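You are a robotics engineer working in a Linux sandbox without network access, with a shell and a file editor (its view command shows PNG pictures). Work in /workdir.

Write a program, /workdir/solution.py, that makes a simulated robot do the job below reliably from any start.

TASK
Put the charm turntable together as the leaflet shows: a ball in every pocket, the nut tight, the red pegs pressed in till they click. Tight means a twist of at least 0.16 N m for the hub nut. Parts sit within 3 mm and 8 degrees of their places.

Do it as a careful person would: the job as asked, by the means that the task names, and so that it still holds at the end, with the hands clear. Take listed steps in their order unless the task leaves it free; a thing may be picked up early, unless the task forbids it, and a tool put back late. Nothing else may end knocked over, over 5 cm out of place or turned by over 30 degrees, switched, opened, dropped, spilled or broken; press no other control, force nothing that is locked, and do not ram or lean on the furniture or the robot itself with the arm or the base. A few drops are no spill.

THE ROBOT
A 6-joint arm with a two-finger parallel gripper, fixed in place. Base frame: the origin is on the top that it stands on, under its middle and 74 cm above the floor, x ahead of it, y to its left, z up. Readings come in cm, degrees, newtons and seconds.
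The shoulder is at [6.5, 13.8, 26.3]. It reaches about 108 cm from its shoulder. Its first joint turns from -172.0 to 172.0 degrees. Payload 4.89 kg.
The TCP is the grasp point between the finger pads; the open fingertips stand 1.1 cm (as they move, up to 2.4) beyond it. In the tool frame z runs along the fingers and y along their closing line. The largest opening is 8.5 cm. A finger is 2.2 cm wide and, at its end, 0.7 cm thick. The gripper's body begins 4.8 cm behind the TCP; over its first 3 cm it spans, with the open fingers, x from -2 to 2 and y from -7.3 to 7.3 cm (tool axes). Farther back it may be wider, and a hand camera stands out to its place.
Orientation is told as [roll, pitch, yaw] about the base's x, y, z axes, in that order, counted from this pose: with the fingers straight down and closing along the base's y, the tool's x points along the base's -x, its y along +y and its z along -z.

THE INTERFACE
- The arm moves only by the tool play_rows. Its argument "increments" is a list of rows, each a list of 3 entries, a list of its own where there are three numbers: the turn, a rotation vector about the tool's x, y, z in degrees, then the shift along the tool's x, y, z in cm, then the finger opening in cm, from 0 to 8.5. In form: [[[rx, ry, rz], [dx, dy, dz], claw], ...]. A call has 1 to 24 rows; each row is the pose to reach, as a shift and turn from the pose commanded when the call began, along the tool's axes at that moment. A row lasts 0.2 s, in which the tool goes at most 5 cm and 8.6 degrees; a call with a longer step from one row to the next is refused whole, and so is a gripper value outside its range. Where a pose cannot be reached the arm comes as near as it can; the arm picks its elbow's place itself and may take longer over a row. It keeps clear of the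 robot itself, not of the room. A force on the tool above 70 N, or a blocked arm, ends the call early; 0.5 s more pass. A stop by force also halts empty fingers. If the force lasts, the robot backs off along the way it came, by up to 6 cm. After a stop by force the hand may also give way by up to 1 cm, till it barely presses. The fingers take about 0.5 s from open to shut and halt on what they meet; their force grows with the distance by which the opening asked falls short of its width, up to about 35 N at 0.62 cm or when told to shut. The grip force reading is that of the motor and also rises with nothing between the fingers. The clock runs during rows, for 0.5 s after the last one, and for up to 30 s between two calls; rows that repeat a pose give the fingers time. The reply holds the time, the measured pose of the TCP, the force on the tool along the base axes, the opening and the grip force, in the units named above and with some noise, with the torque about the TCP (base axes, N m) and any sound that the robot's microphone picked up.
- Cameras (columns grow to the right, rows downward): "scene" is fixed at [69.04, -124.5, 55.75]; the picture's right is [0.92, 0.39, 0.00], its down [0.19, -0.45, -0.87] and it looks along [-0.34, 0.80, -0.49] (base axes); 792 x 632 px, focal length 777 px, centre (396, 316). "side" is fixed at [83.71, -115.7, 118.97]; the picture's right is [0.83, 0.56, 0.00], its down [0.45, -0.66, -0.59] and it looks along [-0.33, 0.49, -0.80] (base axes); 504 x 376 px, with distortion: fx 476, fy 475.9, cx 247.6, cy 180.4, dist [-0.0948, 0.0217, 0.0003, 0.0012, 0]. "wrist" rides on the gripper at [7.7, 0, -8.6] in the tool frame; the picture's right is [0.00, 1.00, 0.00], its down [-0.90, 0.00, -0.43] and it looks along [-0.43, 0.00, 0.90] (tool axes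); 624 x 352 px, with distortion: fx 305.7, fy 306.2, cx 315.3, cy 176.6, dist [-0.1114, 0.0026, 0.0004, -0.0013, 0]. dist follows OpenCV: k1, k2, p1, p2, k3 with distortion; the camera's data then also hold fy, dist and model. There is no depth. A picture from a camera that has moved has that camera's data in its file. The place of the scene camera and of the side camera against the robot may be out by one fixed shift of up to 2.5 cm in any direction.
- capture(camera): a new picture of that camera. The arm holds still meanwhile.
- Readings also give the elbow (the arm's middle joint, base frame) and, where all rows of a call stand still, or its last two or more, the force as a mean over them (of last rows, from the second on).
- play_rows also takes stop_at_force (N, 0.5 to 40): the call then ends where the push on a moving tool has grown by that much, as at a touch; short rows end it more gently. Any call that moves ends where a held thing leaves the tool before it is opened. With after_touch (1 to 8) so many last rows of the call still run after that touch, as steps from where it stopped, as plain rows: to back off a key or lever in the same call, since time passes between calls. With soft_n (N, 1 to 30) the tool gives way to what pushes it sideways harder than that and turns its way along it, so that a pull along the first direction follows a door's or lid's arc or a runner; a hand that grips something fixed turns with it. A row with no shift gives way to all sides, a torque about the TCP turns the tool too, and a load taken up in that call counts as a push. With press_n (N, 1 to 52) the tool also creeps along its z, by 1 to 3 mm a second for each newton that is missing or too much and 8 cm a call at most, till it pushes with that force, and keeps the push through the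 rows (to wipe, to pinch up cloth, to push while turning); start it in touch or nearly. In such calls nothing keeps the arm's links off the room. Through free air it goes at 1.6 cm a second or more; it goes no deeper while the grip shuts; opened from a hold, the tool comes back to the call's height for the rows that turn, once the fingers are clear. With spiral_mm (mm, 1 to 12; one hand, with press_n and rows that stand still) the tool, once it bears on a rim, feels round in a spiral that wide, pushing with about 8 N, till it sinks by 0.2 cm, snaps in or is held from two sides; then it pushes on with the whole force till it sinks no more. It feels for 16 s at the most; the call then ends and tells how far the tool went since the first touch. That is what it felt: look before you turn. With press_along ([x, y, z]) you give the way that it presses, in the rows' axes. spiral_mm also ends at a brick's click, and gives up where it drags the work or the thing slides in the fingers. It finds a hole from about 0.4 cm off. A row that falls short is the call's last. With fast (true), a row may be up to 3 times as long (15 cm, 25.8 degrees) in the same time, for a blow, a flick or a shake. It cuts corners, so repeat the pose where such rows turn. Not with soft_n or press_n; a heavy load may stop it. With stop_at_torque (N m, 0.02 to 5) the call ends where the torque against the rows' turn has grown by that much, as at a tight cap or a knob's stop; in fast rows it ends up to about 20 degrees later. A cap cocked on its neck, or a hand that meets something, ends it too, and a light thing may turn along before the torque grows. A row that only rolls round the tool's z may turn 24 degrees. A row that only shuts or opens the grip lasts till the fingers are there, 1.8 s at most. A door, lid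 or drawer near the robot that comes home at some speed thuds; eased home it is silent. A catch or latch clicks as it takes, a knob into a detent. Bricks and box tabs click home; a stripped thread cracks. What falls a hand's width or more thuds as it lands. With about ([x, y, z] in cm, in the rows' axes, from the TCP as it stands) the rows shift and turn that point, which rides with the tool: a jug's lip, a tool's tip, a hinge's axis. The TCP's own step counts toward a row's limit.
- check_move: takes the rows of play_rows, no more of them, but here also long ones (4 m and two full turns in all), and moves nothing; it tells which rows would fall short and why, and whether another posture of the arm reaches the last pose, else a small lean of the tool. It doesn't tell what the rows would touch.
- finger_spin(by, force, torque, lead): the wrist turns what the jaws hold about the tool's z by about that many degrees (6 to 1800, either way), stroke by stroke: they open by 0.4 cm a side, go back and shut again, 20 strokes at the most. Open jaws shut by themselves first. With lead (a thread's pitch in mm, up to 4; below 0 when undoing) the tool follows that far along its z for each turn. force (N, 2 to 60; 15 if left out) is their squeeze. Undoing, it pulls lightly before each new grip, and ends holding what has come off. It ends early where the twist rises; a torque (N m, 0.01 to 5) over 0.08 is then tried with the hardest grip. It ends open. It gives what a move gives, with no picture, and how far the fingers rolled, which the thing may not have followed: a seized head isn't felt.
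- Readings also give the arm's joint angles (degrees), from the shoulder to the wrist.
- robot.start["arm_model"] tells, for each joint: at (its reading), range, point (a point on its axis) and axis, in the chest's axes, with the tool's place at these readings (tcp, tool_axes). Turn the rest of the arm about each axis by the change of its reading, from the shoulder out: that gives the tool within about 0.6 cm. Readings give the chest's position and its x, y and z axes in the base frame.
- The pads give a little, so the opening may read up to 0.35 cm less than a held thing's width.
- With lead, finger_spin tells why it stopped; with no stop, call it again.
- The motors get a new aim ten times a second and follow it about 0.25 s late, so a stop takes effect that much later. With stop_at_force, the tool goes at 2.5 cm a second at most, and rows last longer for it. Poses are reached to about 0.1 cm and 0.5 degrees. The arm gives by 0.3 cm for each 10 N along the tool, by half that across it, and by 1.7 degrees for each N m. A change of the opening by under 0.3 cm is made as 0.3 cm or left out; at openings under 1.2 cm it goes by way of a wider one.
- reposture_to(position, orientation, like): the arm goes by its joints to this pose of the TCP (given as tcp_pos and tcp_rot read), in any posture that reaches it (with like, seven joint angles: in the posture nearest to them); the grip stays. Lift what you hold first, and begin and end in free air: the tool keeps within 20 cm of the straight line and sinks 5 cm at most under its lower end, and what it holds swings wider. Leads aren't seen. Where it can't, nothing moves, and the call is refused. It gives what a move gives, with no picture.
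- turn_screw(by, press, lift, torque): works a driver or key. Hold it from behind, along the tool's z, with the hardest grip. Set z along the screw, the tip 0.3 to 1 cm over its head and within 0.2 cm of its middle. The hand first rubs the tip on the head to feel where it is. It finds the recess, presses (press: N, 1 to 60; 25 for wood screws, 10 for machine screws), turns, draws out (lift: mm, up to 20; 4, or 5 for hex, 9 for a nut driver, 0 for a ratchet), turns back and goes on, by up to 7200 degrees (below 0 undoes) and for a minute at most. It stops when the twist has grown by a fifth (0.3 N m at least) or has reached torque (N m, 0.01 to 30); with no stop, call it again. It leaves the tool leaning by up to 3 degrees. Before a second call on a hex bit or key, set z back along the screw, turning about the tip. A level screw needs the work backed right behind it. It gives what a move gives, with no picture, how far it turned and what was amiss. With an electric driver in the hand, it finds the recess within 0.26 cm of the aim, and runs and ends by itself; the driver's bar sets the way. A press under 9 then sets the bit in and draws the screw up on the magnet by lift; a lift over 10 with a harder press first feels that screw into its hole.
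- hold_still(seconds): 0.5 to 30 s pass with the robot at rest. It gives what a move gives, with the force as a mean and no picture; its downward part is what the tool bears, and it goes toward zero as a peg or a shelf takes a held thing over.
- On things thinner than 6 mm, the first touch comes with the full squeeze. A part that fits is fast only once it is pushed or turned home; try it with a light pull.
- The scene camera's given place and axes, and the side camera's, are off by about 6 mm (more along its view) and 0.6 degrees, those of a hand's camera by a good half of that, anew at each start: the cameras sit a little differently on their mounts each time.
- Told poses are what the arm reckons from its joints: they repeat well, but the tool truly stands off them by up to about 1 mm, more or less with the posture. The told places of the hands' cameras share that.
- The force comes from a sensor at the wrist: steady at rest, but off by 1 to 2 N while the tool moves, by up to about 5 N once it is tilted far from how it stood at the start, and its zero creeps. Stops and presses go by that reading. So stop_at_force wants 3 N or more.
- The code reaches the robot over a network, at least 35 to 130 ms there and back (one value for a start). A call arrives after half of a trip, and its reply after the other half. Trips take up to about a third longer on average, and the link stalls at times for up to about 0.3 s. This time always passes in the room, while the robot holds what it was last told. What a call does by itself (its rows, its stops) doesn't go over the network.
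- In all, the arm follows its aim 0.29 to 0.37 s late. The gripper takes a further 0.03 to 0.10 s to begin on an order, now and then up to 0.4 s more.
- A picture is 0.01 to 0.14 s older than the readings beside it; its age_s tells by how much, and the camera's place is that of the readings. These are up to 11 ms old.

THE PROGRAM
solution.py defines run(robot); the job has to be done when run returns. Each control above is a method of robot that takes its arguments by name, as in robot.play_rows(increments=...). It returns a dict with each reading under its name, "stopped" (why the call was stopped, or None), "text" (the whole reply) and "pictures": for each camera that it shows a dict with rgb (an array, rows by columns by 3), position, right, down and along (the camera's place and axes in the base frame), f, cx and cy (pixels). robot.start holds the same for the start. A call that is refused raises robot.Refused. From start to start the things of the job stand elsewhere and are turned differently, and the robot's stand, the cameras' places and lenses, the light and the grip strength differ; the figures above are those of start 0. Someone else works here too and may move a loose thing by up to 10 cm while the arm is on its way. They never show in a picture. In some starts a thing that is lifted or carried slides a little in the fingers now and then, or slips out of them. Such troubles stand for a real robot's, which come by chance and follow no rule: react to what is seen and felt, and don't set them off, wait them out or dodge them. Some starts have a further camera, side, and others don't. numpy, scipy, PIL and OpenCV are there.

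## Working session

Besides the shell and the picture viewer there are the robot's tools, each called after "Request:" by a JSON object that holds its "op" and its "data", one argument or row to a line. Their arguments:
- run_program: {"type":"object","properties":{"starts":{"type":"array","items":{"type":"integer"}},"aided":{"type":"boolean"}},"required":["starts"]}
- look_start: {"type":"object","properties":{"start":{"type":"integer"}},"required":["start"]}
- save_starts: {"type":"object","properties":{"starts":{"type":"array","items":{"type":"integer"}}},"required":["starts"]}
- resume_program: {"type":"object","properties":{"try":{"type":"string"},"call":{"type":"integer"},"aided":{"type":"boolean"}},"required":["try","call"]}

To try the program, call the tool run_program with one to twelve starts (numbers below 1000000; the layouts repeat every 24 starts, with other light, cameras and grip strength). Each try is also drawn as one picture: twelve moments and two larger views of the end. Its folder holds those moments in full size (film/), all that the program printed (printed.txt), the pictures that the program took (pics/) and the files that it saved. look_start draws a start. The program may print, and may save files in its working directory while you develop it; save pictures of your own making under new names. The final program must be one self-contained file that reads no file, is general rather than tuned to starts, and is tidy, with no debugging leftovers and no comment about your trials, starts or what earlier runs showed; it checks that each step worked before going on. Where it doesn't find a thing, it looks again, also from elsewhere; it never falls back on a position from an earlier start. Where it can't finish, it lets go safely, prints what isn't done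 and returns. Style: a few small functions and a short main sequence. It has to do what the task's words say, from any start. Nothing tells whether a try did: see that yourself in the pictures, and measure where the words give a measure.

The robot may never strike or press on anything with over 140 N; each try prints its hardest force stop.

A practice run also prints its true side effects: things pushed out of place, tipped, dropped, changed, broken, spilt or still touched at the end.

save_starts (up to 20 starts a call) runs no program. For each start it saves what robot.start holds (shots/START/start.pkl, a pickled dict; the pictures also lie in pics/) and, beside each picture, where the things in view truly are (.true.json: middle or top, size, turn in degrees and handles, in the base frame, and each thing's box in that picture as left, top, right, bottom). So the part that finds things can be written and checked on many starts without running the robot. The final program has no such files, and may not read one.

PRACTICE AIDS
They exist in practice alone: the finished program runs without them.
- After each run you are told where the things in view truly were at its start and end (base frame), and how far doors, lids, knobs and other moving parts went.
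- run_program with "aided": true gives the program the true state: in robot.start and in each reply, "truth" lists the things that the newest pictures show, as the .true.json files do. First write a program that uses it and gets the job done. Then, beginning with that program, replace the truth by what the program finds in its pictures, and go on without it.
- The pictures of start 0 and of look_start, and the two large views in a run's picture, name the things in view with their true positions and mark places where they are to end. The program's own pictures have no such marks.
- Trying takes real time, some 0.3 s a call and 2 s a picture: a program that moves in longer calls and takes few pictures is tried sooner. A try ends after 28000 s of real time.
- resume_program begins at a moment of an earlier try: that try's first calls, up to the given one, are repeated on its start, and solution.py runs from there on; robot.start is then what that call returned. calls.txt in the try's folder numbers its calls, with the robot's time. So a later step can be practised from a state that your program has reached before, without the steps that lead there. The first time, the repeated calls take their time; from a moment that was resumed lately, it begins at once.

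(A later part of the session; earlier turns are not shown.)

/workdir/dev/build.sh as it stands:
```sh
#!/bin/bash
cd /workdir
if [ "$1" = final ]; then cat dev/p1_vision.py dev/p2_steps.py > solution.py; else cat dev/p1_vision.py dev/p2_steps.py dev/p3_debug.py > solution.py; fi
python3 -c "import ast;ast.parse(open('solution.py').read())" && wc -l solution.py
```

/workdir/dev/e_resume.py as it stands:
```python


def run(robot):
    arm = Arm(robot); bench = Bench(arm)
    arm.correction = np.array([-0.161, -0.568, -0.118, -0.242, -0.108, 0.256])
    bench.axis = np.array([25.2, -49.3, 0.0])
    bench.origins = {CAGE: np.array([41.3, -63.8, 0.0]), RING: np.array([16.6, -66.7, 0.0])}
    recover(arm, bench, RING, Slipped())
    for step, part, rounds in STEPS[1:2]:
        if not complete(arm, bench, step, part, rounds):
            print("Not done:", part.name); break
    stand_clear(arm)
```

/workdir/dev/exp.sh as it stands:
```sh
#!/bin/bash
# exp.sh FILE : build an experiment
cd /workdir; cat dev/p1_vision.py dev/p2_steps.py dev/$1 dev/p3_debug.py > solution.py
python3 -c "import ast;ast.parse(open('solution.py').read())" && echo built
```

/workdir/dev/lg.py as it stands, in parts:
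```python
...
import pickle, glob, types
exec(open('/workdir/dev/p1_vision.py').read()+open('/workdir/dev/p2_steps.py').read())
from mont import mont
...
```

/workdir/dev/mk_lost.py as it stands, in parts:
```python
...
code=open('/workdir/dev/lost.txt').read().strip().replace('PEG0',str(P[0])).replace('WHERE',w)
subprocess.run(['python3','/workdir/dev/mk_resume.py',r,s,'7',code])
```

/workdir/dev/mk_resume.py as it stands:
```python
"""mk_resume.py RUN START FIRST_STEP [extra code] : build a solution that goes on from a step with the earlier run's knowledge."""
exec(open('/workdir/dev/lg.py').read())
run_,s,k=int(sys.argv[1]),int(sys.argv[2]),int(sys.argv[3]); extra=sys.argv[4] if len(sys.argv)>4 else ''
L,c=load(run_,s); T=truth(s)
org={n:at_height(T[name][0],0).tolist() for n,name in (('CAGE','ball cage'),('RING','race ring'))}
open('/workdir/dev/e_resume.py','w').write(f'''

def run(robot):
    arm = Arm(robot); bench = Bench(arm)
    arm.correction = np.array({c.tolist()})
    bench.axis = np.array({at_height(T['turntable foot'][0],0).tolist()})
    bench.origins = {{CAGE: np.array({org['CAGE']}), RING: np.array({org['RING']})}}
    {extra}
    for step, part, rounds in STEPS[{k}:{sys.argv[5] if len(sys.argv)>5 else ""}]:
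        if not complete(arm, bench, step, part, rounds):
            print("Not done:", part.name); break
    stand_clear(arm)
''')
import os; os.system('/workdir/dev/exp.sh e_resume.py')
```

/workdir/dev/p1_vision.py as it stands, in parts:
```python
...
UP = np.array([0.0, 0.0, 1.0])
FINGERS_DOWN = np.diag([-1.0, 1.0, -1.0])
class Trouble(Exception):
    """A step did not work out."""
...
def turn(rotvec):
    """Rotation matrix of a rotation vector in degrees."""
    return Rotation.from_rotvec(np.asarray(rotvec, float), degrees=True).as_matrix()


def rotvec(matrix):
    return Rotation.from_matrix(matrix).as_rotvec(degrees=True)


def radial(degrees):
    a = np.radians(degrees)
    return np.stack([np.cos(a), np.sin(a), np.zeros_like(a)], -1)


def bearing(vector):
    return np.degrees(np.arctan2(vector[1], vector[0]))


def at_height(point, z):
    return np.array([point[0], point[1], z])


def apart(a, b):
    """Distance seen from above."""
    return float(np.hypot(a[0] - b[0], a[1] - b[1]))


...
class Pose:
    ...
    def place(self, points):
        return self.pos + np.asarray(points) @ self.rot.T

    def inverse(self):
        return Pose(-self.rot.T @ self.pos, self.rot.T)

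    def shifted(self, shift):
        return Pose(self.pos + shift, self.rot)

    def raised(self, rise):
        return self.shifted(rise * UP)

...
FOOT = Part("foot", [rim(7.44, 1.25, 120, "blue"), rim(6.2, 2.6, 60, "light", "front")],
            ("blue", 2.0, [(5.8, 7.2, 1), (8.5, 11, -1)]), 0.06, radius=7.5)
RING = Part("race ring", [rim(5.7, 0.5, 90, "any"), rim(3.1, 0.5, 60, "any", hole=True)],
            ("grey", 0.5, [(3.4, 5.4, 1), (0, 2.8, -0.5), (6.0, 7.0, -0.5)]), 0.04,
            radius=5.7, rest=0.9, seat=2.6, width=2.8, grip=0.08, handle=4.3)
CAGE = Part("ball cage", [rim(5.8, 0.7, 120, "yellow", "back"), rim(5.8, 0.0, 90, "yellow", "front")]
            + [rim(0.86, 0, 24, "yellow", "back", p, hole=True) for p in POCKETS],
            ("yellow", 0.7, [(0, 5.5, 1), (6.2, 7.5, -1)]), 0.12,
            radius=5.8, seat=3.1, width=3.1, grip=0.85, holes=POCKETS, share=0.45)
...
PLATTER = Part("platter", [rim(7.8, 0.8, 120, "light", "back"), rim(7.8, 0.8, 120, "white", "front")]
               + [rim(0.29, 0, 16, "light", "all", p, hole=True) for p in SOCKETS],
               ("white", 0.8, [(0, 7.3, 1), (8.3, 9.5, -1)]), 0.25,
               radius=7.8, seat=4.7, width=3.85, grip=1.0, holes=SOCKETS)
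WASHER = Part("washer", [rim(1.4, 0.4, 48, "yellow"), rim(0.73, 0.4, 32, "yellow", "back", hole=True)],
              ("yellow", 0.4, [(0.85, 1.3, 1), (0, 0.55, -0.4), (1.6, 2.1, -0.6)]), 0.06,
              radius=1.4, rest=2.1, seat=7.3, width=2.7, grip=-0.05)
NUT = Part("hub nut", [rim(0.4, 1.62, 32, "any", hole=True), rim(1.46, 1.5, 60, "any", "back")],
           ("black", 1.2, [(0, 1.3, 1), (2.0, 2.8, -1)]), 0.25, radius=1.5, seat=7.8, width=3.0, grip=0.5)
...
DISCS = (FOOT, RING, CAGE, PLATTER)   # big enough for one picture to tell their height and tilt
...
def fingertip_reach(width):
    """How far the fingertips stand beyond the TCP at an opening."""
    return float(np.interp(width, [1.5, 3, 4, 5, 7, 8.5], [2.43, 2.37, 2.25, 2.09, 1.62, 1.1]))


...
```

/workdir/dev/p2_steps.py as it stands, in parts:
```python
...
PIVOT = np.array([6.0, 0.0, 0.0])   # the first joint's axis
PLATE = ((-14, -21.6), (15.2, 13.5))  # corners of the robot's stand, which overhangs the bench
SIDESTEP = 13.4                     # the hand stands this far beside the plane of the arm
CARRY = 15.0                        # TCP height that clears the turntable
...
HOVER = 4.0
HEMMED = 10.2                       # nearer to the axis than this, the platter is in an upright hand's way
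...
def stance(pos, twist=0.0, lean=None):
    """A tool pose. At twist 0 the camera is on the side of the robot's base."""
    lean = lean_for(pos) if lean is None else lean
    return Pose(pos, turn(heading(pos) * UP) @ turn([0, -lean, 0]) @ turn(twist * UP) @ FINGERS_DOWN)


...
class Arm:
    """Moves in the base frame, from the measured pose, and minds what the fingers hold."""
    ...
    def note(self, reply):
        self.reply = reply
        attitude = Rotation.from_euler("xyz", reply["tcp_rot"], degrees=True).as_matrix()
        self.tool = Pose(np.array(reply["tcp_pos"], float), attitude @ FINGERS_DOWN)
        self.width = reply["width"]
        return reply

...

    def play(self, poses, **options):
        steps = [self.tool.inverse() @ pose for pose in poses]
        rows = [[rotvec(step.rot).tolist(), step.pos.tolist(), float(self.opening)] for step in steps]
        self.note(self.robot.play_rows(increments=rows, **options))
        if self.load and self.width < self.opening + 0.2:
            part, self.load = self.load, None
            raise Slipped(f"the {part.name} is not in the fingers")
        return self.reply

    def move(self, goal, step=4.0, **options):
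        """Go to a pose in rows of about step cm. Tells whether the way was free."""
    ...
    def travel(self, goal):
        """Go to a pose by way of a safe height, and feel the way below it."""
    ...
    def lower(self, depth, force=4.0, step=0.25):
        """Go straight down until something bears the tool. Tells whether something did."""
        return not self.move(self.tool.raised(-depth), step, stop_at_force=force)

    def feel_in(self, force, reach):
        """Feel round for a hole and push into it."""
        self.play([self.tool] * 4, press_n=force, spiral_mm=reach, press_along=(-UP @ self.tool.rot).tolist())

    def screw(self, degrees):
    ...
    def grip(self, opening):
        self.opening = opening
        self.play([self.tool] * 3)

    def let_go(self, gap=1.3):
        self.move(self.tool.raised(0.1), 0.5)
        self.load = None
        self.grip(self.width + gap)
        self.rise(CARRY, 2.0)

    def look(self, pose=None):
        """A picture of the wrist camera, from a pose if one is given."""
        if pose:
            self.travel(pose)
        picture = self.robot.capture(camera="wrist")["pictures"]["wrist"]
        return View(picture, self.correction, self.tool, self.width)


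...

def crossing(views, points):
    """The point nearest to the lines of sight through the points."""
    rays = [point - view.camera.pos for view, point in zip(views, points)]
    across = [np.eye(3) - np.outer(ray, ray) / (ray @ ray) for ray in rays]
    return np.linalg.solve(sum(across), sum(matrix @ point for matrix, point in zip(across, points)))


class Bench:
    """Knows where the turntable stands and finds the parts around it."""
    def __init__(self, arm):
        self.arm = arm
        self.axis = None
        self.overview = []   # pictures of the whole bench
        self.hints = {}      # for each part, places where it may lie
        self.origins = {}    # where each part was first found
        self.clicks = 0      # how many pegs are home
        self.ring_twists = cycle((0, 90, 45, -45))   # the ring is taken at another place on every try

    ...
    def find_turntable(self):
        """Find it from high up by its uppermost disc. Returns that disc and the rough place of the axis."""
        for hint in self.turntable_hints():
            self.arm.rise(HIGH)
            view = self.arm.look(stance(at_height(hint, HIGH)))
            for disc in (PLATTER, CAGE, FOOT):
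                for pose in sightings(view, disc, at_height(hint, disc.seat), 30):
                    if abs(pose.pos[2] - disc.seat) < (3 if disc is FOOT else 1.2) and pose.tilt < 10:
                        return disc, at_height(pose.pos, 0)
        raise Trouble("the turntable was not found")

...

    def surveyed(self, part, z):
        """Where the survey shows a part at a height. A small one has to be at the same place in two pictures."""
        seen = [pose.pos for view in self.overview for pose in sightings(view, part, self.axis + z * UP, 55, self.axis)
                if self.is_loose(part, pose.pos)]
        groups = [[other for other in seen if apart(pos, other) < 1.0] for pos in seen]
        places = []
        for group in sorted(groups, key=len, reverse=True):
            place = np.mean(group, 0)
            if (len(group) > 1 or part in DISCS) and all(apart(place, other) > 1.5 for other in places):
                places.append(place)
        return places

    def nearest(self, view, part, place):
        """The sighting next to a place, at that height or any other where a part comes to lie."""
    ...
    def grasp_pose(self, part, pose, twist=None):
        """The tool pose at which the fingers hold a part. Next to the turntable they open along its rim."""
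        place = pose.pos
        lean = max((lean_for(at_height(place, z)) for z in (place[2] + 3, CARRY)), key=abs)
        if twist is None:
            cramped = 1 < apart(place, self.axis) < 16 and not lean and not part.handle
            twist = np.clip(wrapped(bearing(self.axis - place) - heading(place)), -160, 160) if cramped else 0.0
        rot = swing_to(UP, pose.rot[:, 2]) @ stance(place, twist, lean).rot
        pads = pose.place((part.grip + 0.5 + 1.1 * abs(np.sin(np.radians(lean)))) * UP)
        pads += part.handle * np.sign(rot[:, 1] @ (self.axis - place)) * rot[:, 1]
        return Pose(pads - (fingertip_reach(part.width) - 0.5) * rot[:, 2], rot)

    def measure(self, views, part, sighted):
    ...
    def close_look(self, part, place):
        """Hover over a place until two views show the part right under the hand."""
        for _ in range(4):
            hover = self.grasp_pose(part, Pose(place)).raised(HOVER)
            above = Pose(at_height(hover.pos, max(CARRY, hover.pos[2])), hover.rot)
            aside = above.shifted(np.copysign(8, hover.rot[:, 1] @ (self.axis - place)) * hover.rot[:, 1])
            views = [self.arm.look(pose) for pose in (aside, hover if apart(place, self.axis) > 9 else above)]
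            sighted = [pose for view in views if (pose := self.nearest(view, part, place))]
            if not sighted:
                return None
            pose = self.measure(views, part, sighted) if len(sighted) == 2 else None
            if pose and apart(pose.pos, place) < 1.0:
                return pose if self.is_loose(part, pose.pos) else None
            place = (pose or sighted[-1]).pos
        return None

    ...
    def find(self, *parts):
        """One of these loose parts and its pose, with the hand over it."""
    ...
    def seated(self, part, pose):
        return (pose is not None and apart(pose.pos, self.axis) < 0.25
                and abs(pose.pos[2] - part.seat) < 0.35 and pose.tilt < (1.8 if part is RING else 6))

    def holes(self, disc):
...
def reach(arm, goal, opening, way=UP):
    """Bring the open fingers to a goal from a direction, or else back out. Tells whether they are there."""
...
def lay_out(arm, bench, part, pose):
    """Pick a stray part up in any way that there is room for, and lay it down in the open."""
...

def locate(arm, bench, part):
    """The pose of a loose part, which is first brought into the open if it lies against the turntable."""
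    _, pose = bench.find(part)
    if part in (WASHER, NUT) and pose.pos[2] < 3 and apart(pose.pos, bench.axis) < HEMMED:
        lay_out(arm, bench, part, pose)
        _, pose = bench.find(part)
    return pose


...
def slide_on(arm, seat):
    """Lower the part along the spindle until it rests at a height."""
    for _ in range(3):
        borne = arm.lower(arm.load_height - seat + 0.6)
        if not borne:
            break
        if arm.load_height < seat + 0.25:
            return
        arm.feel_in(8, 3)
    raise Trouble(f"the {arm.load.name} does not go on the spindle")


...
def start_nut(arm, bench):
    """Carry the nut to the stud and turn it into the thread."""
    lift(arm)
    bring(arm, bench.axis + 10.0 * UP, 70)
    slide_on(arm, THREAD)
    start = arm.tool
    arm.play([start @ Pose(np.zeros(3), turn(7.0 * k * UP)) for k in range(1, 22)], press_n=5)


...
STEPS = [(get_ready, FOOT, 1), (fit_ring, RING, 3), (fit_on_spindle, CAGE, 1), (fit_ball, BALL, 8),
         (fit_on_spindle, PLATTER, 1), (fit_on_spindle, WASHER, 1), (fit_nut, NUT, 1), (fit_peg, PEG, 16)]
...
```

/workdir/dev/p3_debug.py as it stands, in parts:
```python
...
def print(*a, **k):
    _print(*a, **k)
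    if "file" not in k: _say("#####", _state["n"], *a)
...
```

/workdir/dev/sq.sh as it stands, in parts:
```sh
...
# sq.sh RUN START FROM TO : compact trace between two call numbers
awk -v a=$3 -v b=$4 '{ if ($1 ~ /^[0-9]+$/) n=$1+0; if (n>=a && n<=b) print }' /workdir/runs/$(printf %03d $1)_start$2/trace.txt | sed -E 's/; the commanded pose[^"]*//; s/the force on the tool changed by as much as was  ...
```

```bash
cd /workdir && python3 - <<'E'
p='/workdir/dev/p2_steps.py'; s=open(p).read()
def rep(a,b):
    global s
    assert s.count(a)==1,(s.count(a),a)
    s=s.replace(a,b)
rep('''    def play(self, poses, **options):
        steps = [self.tool.inverse() @ pose for pose in poses]
        rows = [[rotvec(step.rot).tolist(), step.pos.tolist(), float(self.opening)] for step in steps]
        self.note(self.robot.play_rows(increments=rows, **options))
''','''    def rows(self, poses):
        steps = [self.tool.inverse() @ pose for pose in poses]
        return [[rotvec(step.rot).tolist(), step.pos.tolist(), float(self.opening)] for step in steps]

    def reaches(self, pos):
        """Whether the hand can come down to a place without meeting the robot itself."""
        if apart(pos, PIVOT) < 20:
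            return False
        goal = stance(pos)
        return "fall short" not in self.robot.check_move(increments=self.rows([goal.raised(CARRY), goal]))["text"]

    def play(self, poses, **options):
        self.note(self.robot.play_rows(increments=self.rows(poses), **options))
''')
rep('''    def feel_in(self, force, reach):
        """Feel round for a hole and push into it."""
        self.play([self.tool] * 4, press_n=force, spiral_mm=reach, press_along=(-UP @ self.tool.rot).tolist())
''','''    def press(self, poses, force, **options):
        """Go through poses while pushing down."""
        self.play(poses, press_n=force, press_along=(-UP @ self.tool.rot).tolist(), **options)
''')
rep("        arm.feel_in(8, 3)\n","        arm.press([arm.tool] * 4, 8, spiral_mm=3)\n")
rep("    arm.play([start @ Pose(np.zeros(3), turn(7.0 * k * UP)) for k in range(1, 22)], press_n=5)","    arm.play([start @ Pose(np.zeros(3), turn(7.0 * k * UP)) for k in range(1, 22)], press_n=5)")
rep('''        self.clicks = 0      # how many pegs are home
''','''        self.fitted = {FOOT}   # parts that have been seen in their seats
        self.clicks = 0      # how many pegs are home
''')
rep('''            for disc in (PLATTER, CAGE, FOOT):
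''','''            for disc in [disc for disc in (PLATTER, CAGE, FOOT) if disc in self.fitted]:
''')
rep('''        return (pose is not None and apart(pose.pos, self.axis) < 0.25
                and abs(pose.pos[2] - part.seat) < 0.35 and pose.tilt < (1.8 if part is RING else 6))
''','''        there = (pose is not None and apart(pose.pos, self.axis) < 0.25
                 and abs(pose.pos[2] - part.seat) < 0.35 and pose.tilt < (1.8 if part is RING else 6))
        if there:
            self.fitted.add(part)
        return there
''')
rep('''    def surveyed(self, part, z):''','''    def is_tucked(self, part, pos):
        """Whether a disc lies so close to the robot that the hand cannot come down on its middle."""
        return part in DISCS and apart(pos, PIVOT) < 32 and not self.arm.reaches(pos + 3 * UP)

    def surveyed(self, part, z):''')
rep('''        for _ in range(4):
            hover = self.grasp_pose(part, Pose(place)).raised(HOVER)
''','''        for _ in range(4):
            if self.is_tucked(part, place):
                return self.nearest(self.arm.look(stance(FORECOURT + CARRY * UP, 90)), part, place)
            hover = self.grasp_pose(part, Pose(place)).raised(HOVER)
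''')
rep('''def locate(arm, bench, part):
    """The pose of a loose part, which is first brought into the open if it lies against the turntable."""
    _, pose = bench.find(part)
    if part in (WASHER, NUT) and pose.pos[2] < 3 and apart(pose.pos, bench.axis) < HEMMED:
        lay_out(arm, bench, part, pose)
        _, pose = bench.find(part)
    return pose
''','''def draw_out(arm, bench, part, pose):
    """Draw a disc away from the robot's stand, with the fingertips pressed on its face."""
    way = at_height(FORECOURT - pose.pos, 0)
    face = at_height(pose.pos, part.blob[1] + fingertip_reach(0))
    spots = [face + (part.radius - 1.3) * radial(bearing(way) + angle) for angle in (0, 30, -30, 60, -60)]
    arm.opening = 0.0
    spot = next(filter(arm.reaches, spots), None)
    if spot is None:
        raise Trouble(f"the {part.name} is out of reach")
    arm.travel(stance(spot).raised(1.5))
    if arm.lower(2.0, 5):
        arm.press([arm.tool.shifted(way * k / 22) for k in range(1, 23)], 5)
    bench.hints[part] = [FORECOURT]


def locate(arm, bench, part):
    """The pose of a loose part, which is first brought into the open if the hand has no room."""
    for _ in range(4):
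        _, pose = bench.find(part)
        if bench.is_tucked(part, pose.pos):
            draw_out(arm, bench, part, pose)
        elif part in (WASHER, NUT) and pose.pos[2] < 3 and apart(pose.pos, bench.axis) < HEMMED:
            lay_out(arm, bench, part, pose)
        else:
            return pose
    raise Trouble(f"the {part.name} does not come into the open")
''')
rep('''SIDESTEP = 13.4 ''','''FORECOURT = np.array([24.0, -26.5, 0.0])   # next to the stand, with room for the hand
SIDESTEP = 13.4 ''')
open(p,'w').write(s)
p='/workdir/dev/mk_resume.py'; s=open(p).read()
rep("    {extra}\n","    bench.fitted |= {{p for _, p, _ in STEPS[:{k}]}}\n    {extra}\n")
open(p,'w').write(s)
E
python3 - <<'E'
import sys; sys.path.insert(0,'/workdir/dev')
exec(open('/workdir/dev/lg.py').read())
for tw in (90,-90):
    p=stance(FORECOURT+15*UP,tw); print(tw,p.place([7.7,0,-8.6]).round(1))
E
python3 dev/mk_resume.py 36 17 4 "bench.hints[PLATTER] = [np.array([24.2, -24.4, 0])]" 5
```

```text
90 [ 16.4 -27.8  23.6]
-90 [ 31.6 -25.2  23.6]
built
```

Request:
{"op": "resume_program", "data": {
  "try": "036_start17",
  "call": 282,
  "aided": true
}}

```text
start 17: the program ran to its end; ended at 790 s after 148 calls; force stops 5, the hardest at 88 N; side effects: none; picture: runs/038_start17/film.png
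truly, at the start (base frame, cm): turntable foot middle [30.0, -50.7, 4.6], turned 89.0 degrees; race ring middle [13.0, -63.6, 1.2], turned 105.0 degrees; ball cage middle [30.3, -67.0, 0.8], turned 102.0 degrees; steel ball middle [45.5, -31.0, 1.9], turned 97.0 degrees; steel ball middle [45.0, -26.9, 1.9], turned 97.0 degrees; steel ball middle [44.5, -22.7, 1.9], turned 97.0 degrees; steel ball middle [44.0, -18.5, 1.9], turned 97.0 degrees; steel ball middle [41.3, -31.5, 1.9], turned 97.0 degrees; steel ball middle [40.8, -27.4, 1.9], turned 97.0 degrees; steel ball middle [40.3, -23.2, 1.9], turned 97.0 degrees; steel ball middle [39.8, -19.0, 1.9], turned 97.0 degrees; turntable platter middle [24.2, -24.4, 1.3], turned 61.0 degrees; brass washer middle [22.6, -78.9, 2.3], turned 62.0 degrees; hub nut middle [44.9, -47.8, 0.9], turned 56.0 degrees; charm peg middle [41.6, -88.8, 2.9], turned 62.0 degrees; charm peg middle [37.2, -86.5, 2.9], turned 62.0 degrees
truly, at the end (base frame, cm): turntable foot middle [30.0, -50.7, 4.6], turned 89.0 degrees; race ring middle [29.9, -50.7, 2.9], turned 123.0 degrees; ball cage middle [29.9, -50.8, 3.9], turned 104.0 degrees; steel ball middle [28.8, -46.4, 3.9], turned 71.0 degrees; steel ball middle [25.7, -51.8, 3.9], turned 9.0 degrees; steel ball middle [31.1, -55.0, 3.9], turned 65.0 degrees; steel ball middle [33.7, -53.0, 3.9], turned 84.0 degrees; steel ball middle [34.2, -49.6, 3.9], turned 140.0 degrees; steel ball middle [32.2, -46.9, 3.9], turned 59.0 degrees; steel ball middle [27.7, -54.6, 3.9], turned 46.0 degrees; steel ball middle [26.1, -48.5, 3.9], turned 91.0 degrees; turntable platter middle [29.9, -50.8, 6.0], turned 70.0 degrees; brass washer middle [22.6, -78.9, 2.3], turned 62.0 degrees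; hub nut middle [44.9, -47.8, 0.9], turned 56.0 degrees; charm peg middle [41.6, -88.8, 2.9], turned 62.0 degrees; charm peg middle [37.2, -86.5, 2.9], turned 62.0 degrees
platter: the platter does not come into the open
```

```bash
cd /workdir && grep -nE "stopped|#####|measure platter|draw_out" runs/038_start17/trace.txt | sed -E 's/fit_on_spindle>take>locate>//; s/; the commanded pose[^"]*//; s/ T \[[^]]*\]//' | cut -c1-250 | head -40
```

```text
9:     measure platter [ 17.33 -20.2    0.  ] tilt 0.0 [('TRUE', [17.3, -20.2, 1.3], [0.0, 2.6], 0)]
13:15 draw_out>travel>move 15  t 534.1 [22.03, -24.65, 14.98] [0.0, 1.5, -84.0] F [0.0, -0.3, 0.8] w 0.0 28.3 
14:16 draw_out>travel>move 12 {'stop_at_force': 8} t 539.1 [21.97, -24.64, 4.73] [0.2, 2.2, -84.0] F [0.0, -0.2, 1.2] w 0.0 28.7 
15:17 draw_out>lower>move 10 {'stop_at_force': 5} t 541.6 [22.03, -24.68, 3.26] [0.1, 2.2, -84.0] F [-0.1, -0.1, 1.0] w 0.0 28.9 ["stopped in row 9: the force on the tool changed by as much as was asked"]
16:18 draw_out>press 22 {'press_n': 5} t 545.7 [26.73, -29.01, 2.46] [0.1, 2.2, -84.0] F [-0.2, -0.3, 0.5] w 0.0 28.2 ['stops so far: 1, the hardest at 88 N', 'stopped in row 18: the force on the tool passed its limit at 88 N (the readings are from a
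26:31 draw_out>travel>move 15  t 564.7 [22.13, -24.73, 15.07] [-0.3, 1.7, -84.0] F [-0.1, -0.4, 0.4] w 0.0 30.7 ['stops so far: 1, the hardest at 88 N']
27:32 draw_out>travel>move 12 {'stop_at_force': 8} t 569.9 [22.11, -24.66, 4.7] [0.1, 2.0, -83.9] F [-0.5, 0.2, 1.3] w 0.0 30.1 ['stops so far: 1, the hardest at 88 N']
28:33 draw_out>lower>move 10 {'stop_at_force': 5} t 572.3 [22.11, -24.71, 3.28] [0.1, 1.9, -83.9] F [-0.6, -1.0, 1.1] w 0.0 30.4 ['stops so far: 1, the hardest at 88 N', "stopped in row 9: the force on the tool changed by as much as was asked"]
29:34 draw_out>press 22 {'press_n': 5} t 576.1 [26.42, -28.67, 2.57] [0.0, 2.2, -83.9] F [0.5, 0.0, 2.5] w 0.0 30.9 ['stops so far: 2, the hardest at 88 N', 'stopped in row 17: the force on the tool passed its limit at 70 N (the readings are from aft
36:     measure platter [ 17.5  -20.32   0.  ] tilt 0.0 [('TRUE', [17.5, -20.3, 1.3], [0.0, 2.6], 0)]
40:47 draw_out>travel>move 15  t 594.8 [22.19, -24.79, 14.99] [-0.1, 1.9, -83.7] F [-0.3, -0.6, 0.7] w 0.0 30.2 ['stops so far: 2, the hardest at 88 N']
41:48 draw_out>travel>move 12 {'stop_at_force': 8} t 599.9 [22.19, -24.76, 4.74] [-0.2, 1.9, -83.7] F [-0.1, -0.1, 0.9] w 0.0 30.7 ['stops so far: 2, the hardest at 88 N']
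42:49 draw_out>lower>move 10 {'stop_at_force': 5} t 602.4 [22.18, -24.76, 3.25] [-0.1, 1.9, -83.7] F [0.0, -0.1, 1.7] w 0.0 30.2 ['stops so far: 2, the hardest at 88 N', "stopped in row 9: the force on the tool changed by as much as was asked"]
43:50 draw_out>press 22 {'press_n': 5} t 606.9 [27.55, -29.76, 2.44] [0.2, 2.1, -83.7] F [-0.1, -1.0, 1.9] w 0.0 30.1 ['stops so far: 3, the hardest at 88 N', 'stopped in row 20: the force on the tool passed its limit at 70 N (the readings are from a
50:     measure platter [ 17.78 -20.53   0.  ] tilt 0.0 [('TRUE', [17.8, -20.5, 1.3], [0.0, 2.6], 0)]
54:63 draw_out>travel>move 15  t 625.5 [22.45, -25.05, 15.04] [0.1, 1.8, -83.3] F [-0.2, -0.5, 0.7] w 0.0 30.0 ['stops so far: 3, the hardest at 88 N']
55:64 draw_out>travel>move 12 {'stop_at_force': 8} t 630.7 [22.41, -25.02, 4.73] [-0.2, 2.2, -83.2] F [-0.4, 0.0, 1.1] w 0.0 30.7 ['stops so far: 3, the hardest at 88 N']
56:65 draw_out>lower>move 10 {'stop_at_force': 5} t 633.1 [22.4, -25.0, 3.23] [-0.2, 2.2, -83.2] F [-0.5, 0.2, 1.0] w 0.0 30.3 ['stops so far: 3, the hardest at 88 N', "stopped in row 9: the force on the tool changed by as much as was asked"]
57:66 draw_out>press 22 {'press_n': 5} t 637.5 [27.21, -29.53, 2.46] [-0.2, 2.2, -83.2] F [-0.6, -0.4, 1.3] w 0.0 30.2 ['stops so far: 4, the hardest at 88 N', 'stopped in row 19: the force on the tool passed its limit at 70 N (the readings are from 
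58:##### 66 platter: the platter does not come into the open
77:     measure platter [ 17.86 -20.59   0.  ] tilt 0.0 [('TRUE', [17.9, -20.6, 1.3], [0.0, 2.6], 0)]
81:89 draw_out>travel>move 15  t 677.1 [22.61, -25.12, 14.98] [0.1, 2.0, -83.3] F [0.2, -0.7, 0.5] w 0.0 30.5 ['stops so far: 4, the hardest at 88 N']
82:90 draw_out>travel>move 12 {'stop_at_force': 8} t 682.1 [22.45, -25.05, 4.79] [0.0, 2.0, -83.2] F [-0.4, -0.2, 0.9] w 0.0 31.0 ['stops so far: 4, the hardest at 88 N']
83:91 draw_out>lower>move 10 {'stop_at_force': 5} t 684.7 [22.45, -25.06, 3.25] [0.0, 2.0, -83.2] F [0.1, -0.3, 1.3] w 0.0 30.6 ['stops so far: 4, the hardest at 88 N', "stopped in row 10: the force on the tool changed by as much as was asked"]
84:92 draw_out>press 22 {'press_n': 5} t 689.9 [28.64, -30.95, 2.46] [0.0, 2.0, -83.2] F [-2.0, 1.0, 4.0] w 0.0 30.5 ['stops so far: 4, the hardest at 88 N']
91:     measure platter [ 18.01 -20.69   0.  ] tilt 0.0 [('TRUE', [18.0, -20.7, 1.3], [0.0, 2.6], 0)]
95:105 draw_out>travel>move 15  t 708.6 [22.66, -25.27, 15.02] [0.1, 0.2, -82.9] F [-0.2, -0.4, 0.2] w 0.0 28.3 ['stops so far: 4, the hardest at 88 N']
96:106 draw_out>travel>move 12 {'stop_at_force': 8} t 713.7 [22.6, -25.21, 4.73] [-0.1, -0.4, -82.8] F [-0.5, -0.2, 1.2] w 0.0 28.6 ['stops so far: 4, the hardest at 88 N']
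97:107 draw_out>lower>move 10 {'stop_at_force': 5} t 716.2 [22.65, -25.22, 3.23] [-0.1, -0.4, -82.8] F [-0.3, -0.4, 1.3] w 0.0 27.9 ['stops so far: 4, the hardest at 88 N', "stopped in row 9: the force on the tool changed by as much as was asked"]
98:108 draw_out>press 22 {'press_n': 5} t 717.7 [23.41, -26.0, 3.23] [-0.1, -0.4, -82.8] F [-0.1, -0.6, 1.1] w 0.0 27.8 ['stops so far: 5, the hardest at 88 N', 'stopped in row 5: the force on the tool passed its limit at 70 N (the readings are from 
105:     measure platter [ 17.9  -20.39   0.  ] tilt 0.0 [('TRUE', [17.9, -20.4, 1.3], [0.0, 2.6], 0)]
109:121 draw_out>travel>move 15  t 736.4 [22.51, -25.02, 15.03] [0.4, 2.1, -83.0] F [0.1, -0.5, 0.7] w 0.0 30.7 ['stops so far: 5, the hardest at 88 N']
110:122 draw_out>travel>move 12 {'stop_at_force': 8} t 741.5 [22.46, -25.02, 4.76] [-0.1, 2.0, -83.5] F [-0.4, -0.4, 1.0] w 0.0 30.4 ['stops so far: 5, the hardest at 88 N']
111:123 draw_out>lower>move 10 {'stop_at_force': 5} t 744.0 [22.47, -25.04, 3.24] [-0.1, 2.0, -83.5] F [-0.3, -0.4, 1.4] w 0.0 27.7 ['stops so far: 5, the hardest at 88 N', "stopped in row 9: the force on the tool changed by as much as was asked"]
112:124 draw_out>press 22 {'press_n': 5} t 749.2 [28.53, -31.04, 3.24] [-0.1, 2.0, -83.5] F [-1.8, 1.1, 4.7] w 0.0 27.5 ['stops so far: 5, the hardest at 88 N']
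119:     measure platter [ 23.6 -26.2   0. ] tilt 0.0 [('TRUE', [23.6, -26.2, 1.3], [0.0, 2.6], 0)]
129:140 fit_on_spindle>slide_on>lower>move 23 {'stop_at_force': 4.0} t 776.0 [29.93, -50.72, 10.96] [-0.1, -0.1, -78.5] F [-0.3, -0.3, -1.4] w 3.93 37.6 ['stops so far: 5, the hardest at 88 N', "stopped in row 13: the force on the tool changed by as 
130:141 fit_on_spindle>slide_on>press 4 {'press_n': 8, 'spiral_mm': 3} t 780.8 [29.98, -50.67, 7.96] [-0.1, -0.1, -78.5] F [-0.5, -0.1, -0.5] w 3.89 38.3 ['the tool went since the first touch: [0.03, 0.03, -2.13]', 'stops so far: 5, the hardest at 88
131:142 fit_on_spindle>slide_on>lower>move 4 {'stop_at_force': 4.0} t 782.0 [29.98, -50.68, 7.96] [-0.1, -0.1, -78.5] F [-0.4, -0.2, -0.9] w 3.89 37.7 ['stops so far: 5, the hardest at 88 N', "stopped in row 3: the force on the tool changed by as muc
```

View /workdir/runs/038_start17/film.png

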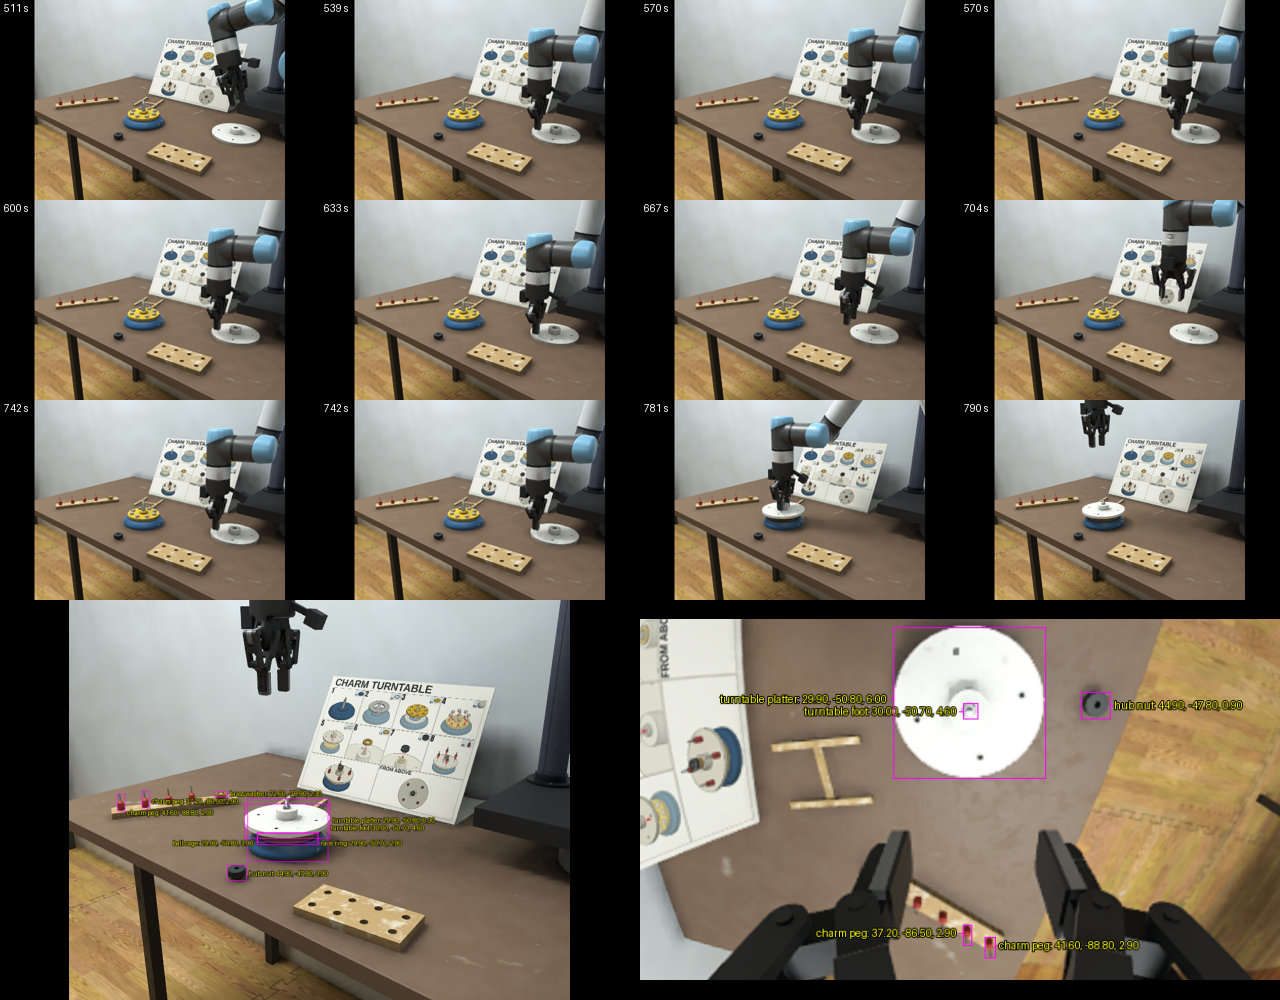

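```bash
cd /workdir && cat > dev/e4.py <<'E'

def run(robot):
    arm = Arm(robot); bench = Bench(arm); bench.axis = np.array([30.0, -50.7, 0])
    arm.opening = 5.15
    arm.travel(stance(FORECOURT + 15 * UP, -90))
    C = [(d, l, f) for f, ls in ((180, (15, 35)), (0, (35, 55))) for l in ls for d in (0, -45, -90)]
    print(C)
    for x, y in ((19, -16), (17.3, -20.2), (16, -17), (14, -20), (14, -23), (12, -23), (11, -27), (12, -18)):
        pos = np.array([x, y, 0.0]); line = ""
        for d, l, f in C:
            rot = turn(l * np.cross(UP, radial(d))) @ turn((d + f) * UP) @ FINGERS_DOWN
            goal = Pose(pos + (1.5 + 1.1 * np.sin(np.radians(l))) * UP - 1.8 * rot[:, 2], rot)
            t = robot.check_move(increments=arm.rows([Pose(FORECOURT + 15 * UP, rot), goal.shifted(-8 * rot[:, 2]), goal]))["text"]
            line += "  x" if "fall short" in t else "  o"
        print(x, y, line)
E
dev/exp.sh e4.py
```

```text
built
```

Request:
{"op": "resume_program", "data": {
  "try": "036_start17",
  "call": 282,
  "aided": true
}}

```text
start 17: the program ran to its end; ended at 528 s after 97 calls; force stops 0; side effects: none; picture: runs/039_start17/film.png
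truly, at the start (base frame, cm): turntable foot middle [30.0, -50.7, 4.6], turned 89.0 degrees; race ring middle [13.0, -63.6, 1.2], turned 105.0 degrees; ball cage middle [30.3, -67.0, 0.8], turned 102.0 degrees; steel ball middle [45.5, -31.0, 1.9], turned 97.0 degrees; steel ball middle [45.0, -26.9, 1.9], turned 97.0 degrees; steel ball middle [44.5, -22.7, 1.9], turned 97.0 degrees; steel ball middle [44.0, -18.5, 1.9], turned 97.0 degrees; steel ball middle [41.3, -31.5, 1.9], turned 97.0 degrees; steel ball middle [40.8, -27.4, 1.9], turned 97.0 degrees; steel ball middle [40.3, -23.2, 1.9], turned 97.0 degrees; steel ball middle [39.8, -19.0, 1.9], turned 97.0 degrees; turntable platter middle [24.2, -24.4, 1.3], turned 61.0 degrees; brass washer middle [22.6, -78.9, 2.3], turned 62.0 degrees; hub nut middle [44.9, -47.8, 0.9], turned 56.0 degrees; charm peg middle [41.6, -88.8, 2.9], turned 62.0 degrees; charm peg middle [37.2, -86.5, 2.9], turned 62.0 degrees
truly, at the end (base frame, cm): turntable foot middle [30.0, -50.7, 4.6], turned 89.0 degrees; race ring middle [29.9, -50.7, 2.9], turned 123.0 degrees; ball cage middle [29.9, -50.8, 3.9], turned 104.0 degrees; steel ball middle [28.8, -46.4, 3.9], turned 70.0 degrees; steel ball middle [25.7, -51.8, 3.9], turned 8.0 degrees; steel ball middle [31.0, -55.0, 3.9], turned 66.0 degrees; steel ball middle [33.7, -53.0, 3.9], turned 84.0 degrees; steel ball middle [34.2, -49.7, 3.9], turned 140.0 degrees; steel ball middle [32.2, -46.9, 3.9], turned 59.0 degrees; steel ball middle [27.7, -54.6, 3.9], turned 46.0 degrees; steel ball middle [26.1, -48.5, 3.9], turned 90.0 degrees; turntable platter middle [17.3, -20.2, 1.3], turned 62.0 degrees; brass washer middle [22.6, -78.9, 2.3], turned 62.0 degrees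; hub nut middle [44.9, -47.8, 0.9], turned 56.0 degrees; charm peg middle [41.6, -88.8, 2.9], turned 62.0 degrees; charm peg middle [37.2, -86.5, 2.9], turned 62.0 degrees
[(0, 15, 180), (-45, 15, 180), (-90, 15, 180), (0, 35, 180), (-45, 35, 180), (-90, 35, 180), (0, 35, 0), (-45, 35, 0), (-90, 35, 0), (0, 55, 0), (-45, 55, 0), (-90, 55, 0)]
19 -16   x  x  x  o  o  x  o  o  x  o  o  x
17.3 -20.2   x  o  x  o  o  x  o  o  o  o  o  o
16 -17   x  x  x  o  x  x  o  x  x  o  o  x
14 -20   x  x  x  o  o  x  o  o  x  o  o  o
14 -23   x  o  x  o  o  x  o  o  o  o  o  o
12 -23   x  x  x  x  o  x  x  o  o  o  o  o
11 -27   x  o  x  x  o  x  x  o  o  x  o  o
12 -18   x  x  x  x  x  x  x  x  x  o  o  o
```

```bash
cd /workdir && python3 - <<'E'
p='/workdir/dev/p2_steps.py'; s=open(p).read()
def rep(a,b):
    global s
    assert s.count(a)==1,(s.count(a),a)
    s=s.replace(a,b)
rep('''    def reaches(self, pos):
        """Whether the hand can come down to a place without meeting the robot itself."""
        if apart(pos, PIVOT) < 20:
            return False
        goal = stance(pos)
        return "fall short" not in self.robot.check_move(increments=self.rows([goal.raised(CARRY), goal]))["text"]
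''','''    def reaches(self, goal):
        """Whether the hand can come to a pose, fingers first, without meeting the robot itself."""
        rows = self.rows([goal.shifted(-12 * goal.rot[:, 2]), goal])
        return "fall short" not in self.robot.check_move(increments=rows)["text"]
''')
rep('''        return part in DISCS and apart(pos, PIVOT) < 32 and not self.arm.reaches(pos + 3 * UP)
''','''        near = part in DISCS and apart(pos, PIVOT) < 32
        return near and (apart(pos, PIVOT) < 20 or not self.arm.reaches(self.grasp_pose(part, Pose(pos))))
''')
rep("stance(FORECOURT + CARRY * UP, 90)","stance(FORECOURT + CARRY * UP, -90)")
a=s.index("def draw_out("); b=s.index("def locate(")
s=s[:a]+'''def draw_out(arm, bench, part, pose):
    """Take a disc by its hub, with the hand slanting away from the robot's stand, and draw it into the open."""
    slants = [turn(-45 * UP) @ turn([0, lean, 0]) @ FINGERS_DOWN for lean in (35, 45, 55)]
    goal = next(filter(arm.reaches, (gripping(part, pose, rot) for rot in slants)), None)
    if goal is None or not reach(arm, goal, part.width + 1.3, -goal.rot[:, 2]):
        raise Trouble(f"the {part.name} is out of reach")
    arm.grip(part.width - 1.0)
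    arm.move(arm.tool.shifted(FORECOURT - pose.pos + 0.1 * UP), 0.4, stop_at_force=15)
    arm.let_go()
    bench.hints[part] = [FORECOURT]


'''+s[b:]
rep('''        pads = pose.place((part.grip + 0.5 + 1.1 * abs(np.sin(np.radians(lean)))) * UP)
        pads += part.handle * np.sign(rot[:, 1] @ (self.axis - place)) * rot[:, 1]
        return Pose(pads - (fingertip_reach(part.width) - 0.5) * rot[:, 2], rot)
''','''        return gripping(part, pose, rot).shifted(part.handle * np.sign(rot[:, 1] @ (self.axis - place)) * rot[:, 1])
''')
rep('''def crossing(views, points):''','''def gripping(part, pose, rot):
    """The tool pose of an attitude at which the fingertips are at a part's grip."""
    slant = np.linalg.norm(np.cross(rot[:, 2], pose.rot[:, 2]))
    pads = pose.place((part.grip + 0.5 + 1.1 * slant) * UP)
    return Pose(pads - (fingertip_reach(part.width) - 0.5) * rot[:, 2], rot)


def crossing(views, points):''')
rep('''    def press(self, poses, force, **options):
        """Go through poses while pushing down."""
        self.play(poses, press_n=force, press_along=(-UP @ self.tool.rot).tolist(), **options)
''','''    def feel_in(self, force, reach):
        """Feel round for a hole and push into it."""
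        self.play([self.tool] * 4, press_n=force, spiral_mm=reach, press_along=(-UP @ self.tool.rot).tolist())
''')
rep("        arm.press([arm.tool] * 4, 8, spiral_mm=3)\n","        arm.feel_in(8, 3)\n")
open(p,'w').write(s)
E
python3 dev/mk_resume.py 36 17 4 "bench.hints[PLATTER] = [np.array([24.2, -24.4, 0])]" 5
```

```text
built
```

Request:
{"op": "resume_program", "data": {
  "try": "036_start17",
  "call": 282,
  "aided": true
}}

```text
start 17: the program ran to its end; ended at 597 s after 47 calls; force stops 0; side effects: none; picture: runs/040_start17/film.png
truly, at the start (base frame, cm): turntable foot middle [30.0, -50.7, 4.6], turned 89.0 degrees; race ring middle [13.0, -63.6, 1.2], turned 105.0 degrees; ball cage middle [30.3, -67.0, 0.8], turned 102.0 degrees; steel ball middle [45.5, -31.0, 1.9], turned 97.0 degrees; steel ball middle [45.0, -26.9, 1.9], turned 97.0 degrees; steel ball middle [44.5, -22.7, 1.9], turned 97.0 degrees; steel ball middle [44.0, -18.5, 1.9], turned 97.0 degrees; steel ball middle [41.3, -31.5, 1.9], turned 97.0 degrees; steel ball middle [40.8, -27.4, 1.9], turned 97.0 degrees; steel ball middle [40.3, -23.2, 1.9], turned 97.0 degrees; steel ball middle [39.8, -19.0, 1.9], turned 97.0 degrees; turntable platter middle [24.2, -24.4, 1.3], turned 61.0 degrees; brass washer middle [22.6, -78.9, 2.3], turned 62.0 degrees; hub nut middle [44.9, -47.8, 0.9], turned 56.0 degrees; charm peg middle [41.6, -88.8, 2.9], turned 62.0 degrees; charm peg middle [37.2, -86.5, 2.9], turned 62.0 degrees
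truly, at the end (base frame, cm): turntable foot middle [30.0, -50.7, 4.6], turned 89.0 degrees; race ring middle [29.9, -50.7, 2.9], turned 123.0 degrees; ball cage middle [29.9, -50.8, 3.9], turned 104.0 degrees; steel ball middle [28.8, -46.4, 3.9], turned 71.0 degrees; steel ball middle [25.7, -51.8, 3.9], turned 9.0 degrees; steel ball middle [31.0, -55.0, 3.9], turned 66.0 degrees; steel ball middle [33.7, -53.0, 3.9], turned 84.0 degrees; steel ball middle [34.2, -49.7, 3.9], turned 140.0 degrees; steel ball middle [32.2, -46.9, 3.9], turned 59.0 degrees; steel ball middle [27.7, -54.6, 3.9], turned 46.0 degrees; steel ball middle [26.1, -48.5, 3.9], turned 91.0 degrees; turntable platter middle [30.0, -50.8, 6.0], turned 71.0 degrees; brass washer middle [22.6, -78.9, 2.3], turned 62.0 degrees; hub nut middle [44.9, -47.8, 0.9], turned 56.0 degrees; charm peg middle [41.6, -88.8, 2.9], turned 62.0 degrees; charm peg middle [37.2, -86.5, 2.9], turned 62.0 degrees
```

```bash
cd /workdir && for r in 019 020 021 026 029 036; do for d in runs/${r}_start*; do echo "$(basename $d): $(grep -h '#####' $d/trace.txt | grep -E 'not in the fingers|slid|left' | sed -E 's/##### ([0-9]+) ([a-z ]+):.*(slid|not in).*/\2(\3)/' | tr '\n' ' ')"; done; done; grep -h -B1 "not in the fingers" runs/0{26,29,36}*/trace.txt | grep -v "^--" | grep -v "#####" | sed -E 's/ t [0-9.]+ / /; s/F \[.*w / w /' | cut -c1-150
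```

```text
019_start0: ball(not in) 
019_start14: ball(not in) 
019_start2: 
019_start35: 
020_start0: ball cage(not in) 
020_start14: 
020_start2: platter(not in) platter(not in) 
020_start35: 
021_start0: 
021_start14: washer(not in) peg(not in) 
021_start2: peg(not in) 
021_start35: washer(not in) 
026_start0: 
026_start14: 
026_start35: 
026_start9: 
029_start1: peg(slid) peg(slid) 
029_start10: peg(not in) 
029_start11: platter(not in) peg(not in) 
029_start3: peg(not in) 
029_start4: 
029_start5: 
029_start6: 
029_start7: peg(not in) 
036_start16: race ring(not in) 
036_start17: 
036_start18: race ring(not in) peg(not in) peg(not in) 
036_start19: 
036_start20: 
036_start21: 
036_start22: 
036_start23: 
426 fit_peg>plug_in>travel>rise>move 5  [27.87, -82.47, 15.43] [0.2, 0.2, -83.9]  w the measured one']
280 fit_on_spindle>take>lift>move 12  [21.69, 20.5, 7.05] [-0.1, 27.9, 12.2]  w the measured one']
462 fit_peg>plug_in>travel>rise>move 5  [44.79, 78.95, 16.63] [0.2, 0.1, 55.0]  w the measured one']
407 fit_peg>plug_in>travel>move 15  [18.32, -54.47, 16.54] [0.2, -0.1, -108.8]  w the measured one']
391 fit_peg>plug_in>travel>move 18  [24.71, -54.25, 16.54] [0.2, -0.3, -79.9]  w the measured one']
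64 fit_ring>bring>travel>move 10  [31.25, -47.93, 14.93] [-0.3, -0.5, -81.0]  w the measured one']
80 fit_ring>bring>travel>rise>move 5  [23.88, -66.16, 14.94] [-0.4, 0.0, -89.8]  w the measured one']
481 fit_peg>plug_in>move 11  [26.05, -72.31, 10.71] [-0.5, -0.2, -87.0]  w the measured one']
538 fit_peg>stand_up>travel>rise>move 6  [43.76, -68.5, 14.64] [0.7, 50.1, -5.1]  w the measured one']
```

```bash
cd /workdir && dev/build.sh && cp dev/p2_steps.py dev/p2_v4.py && cp dev/p1_vision.py dev/p1_v4.py
```

```text
1298 solution.py
```

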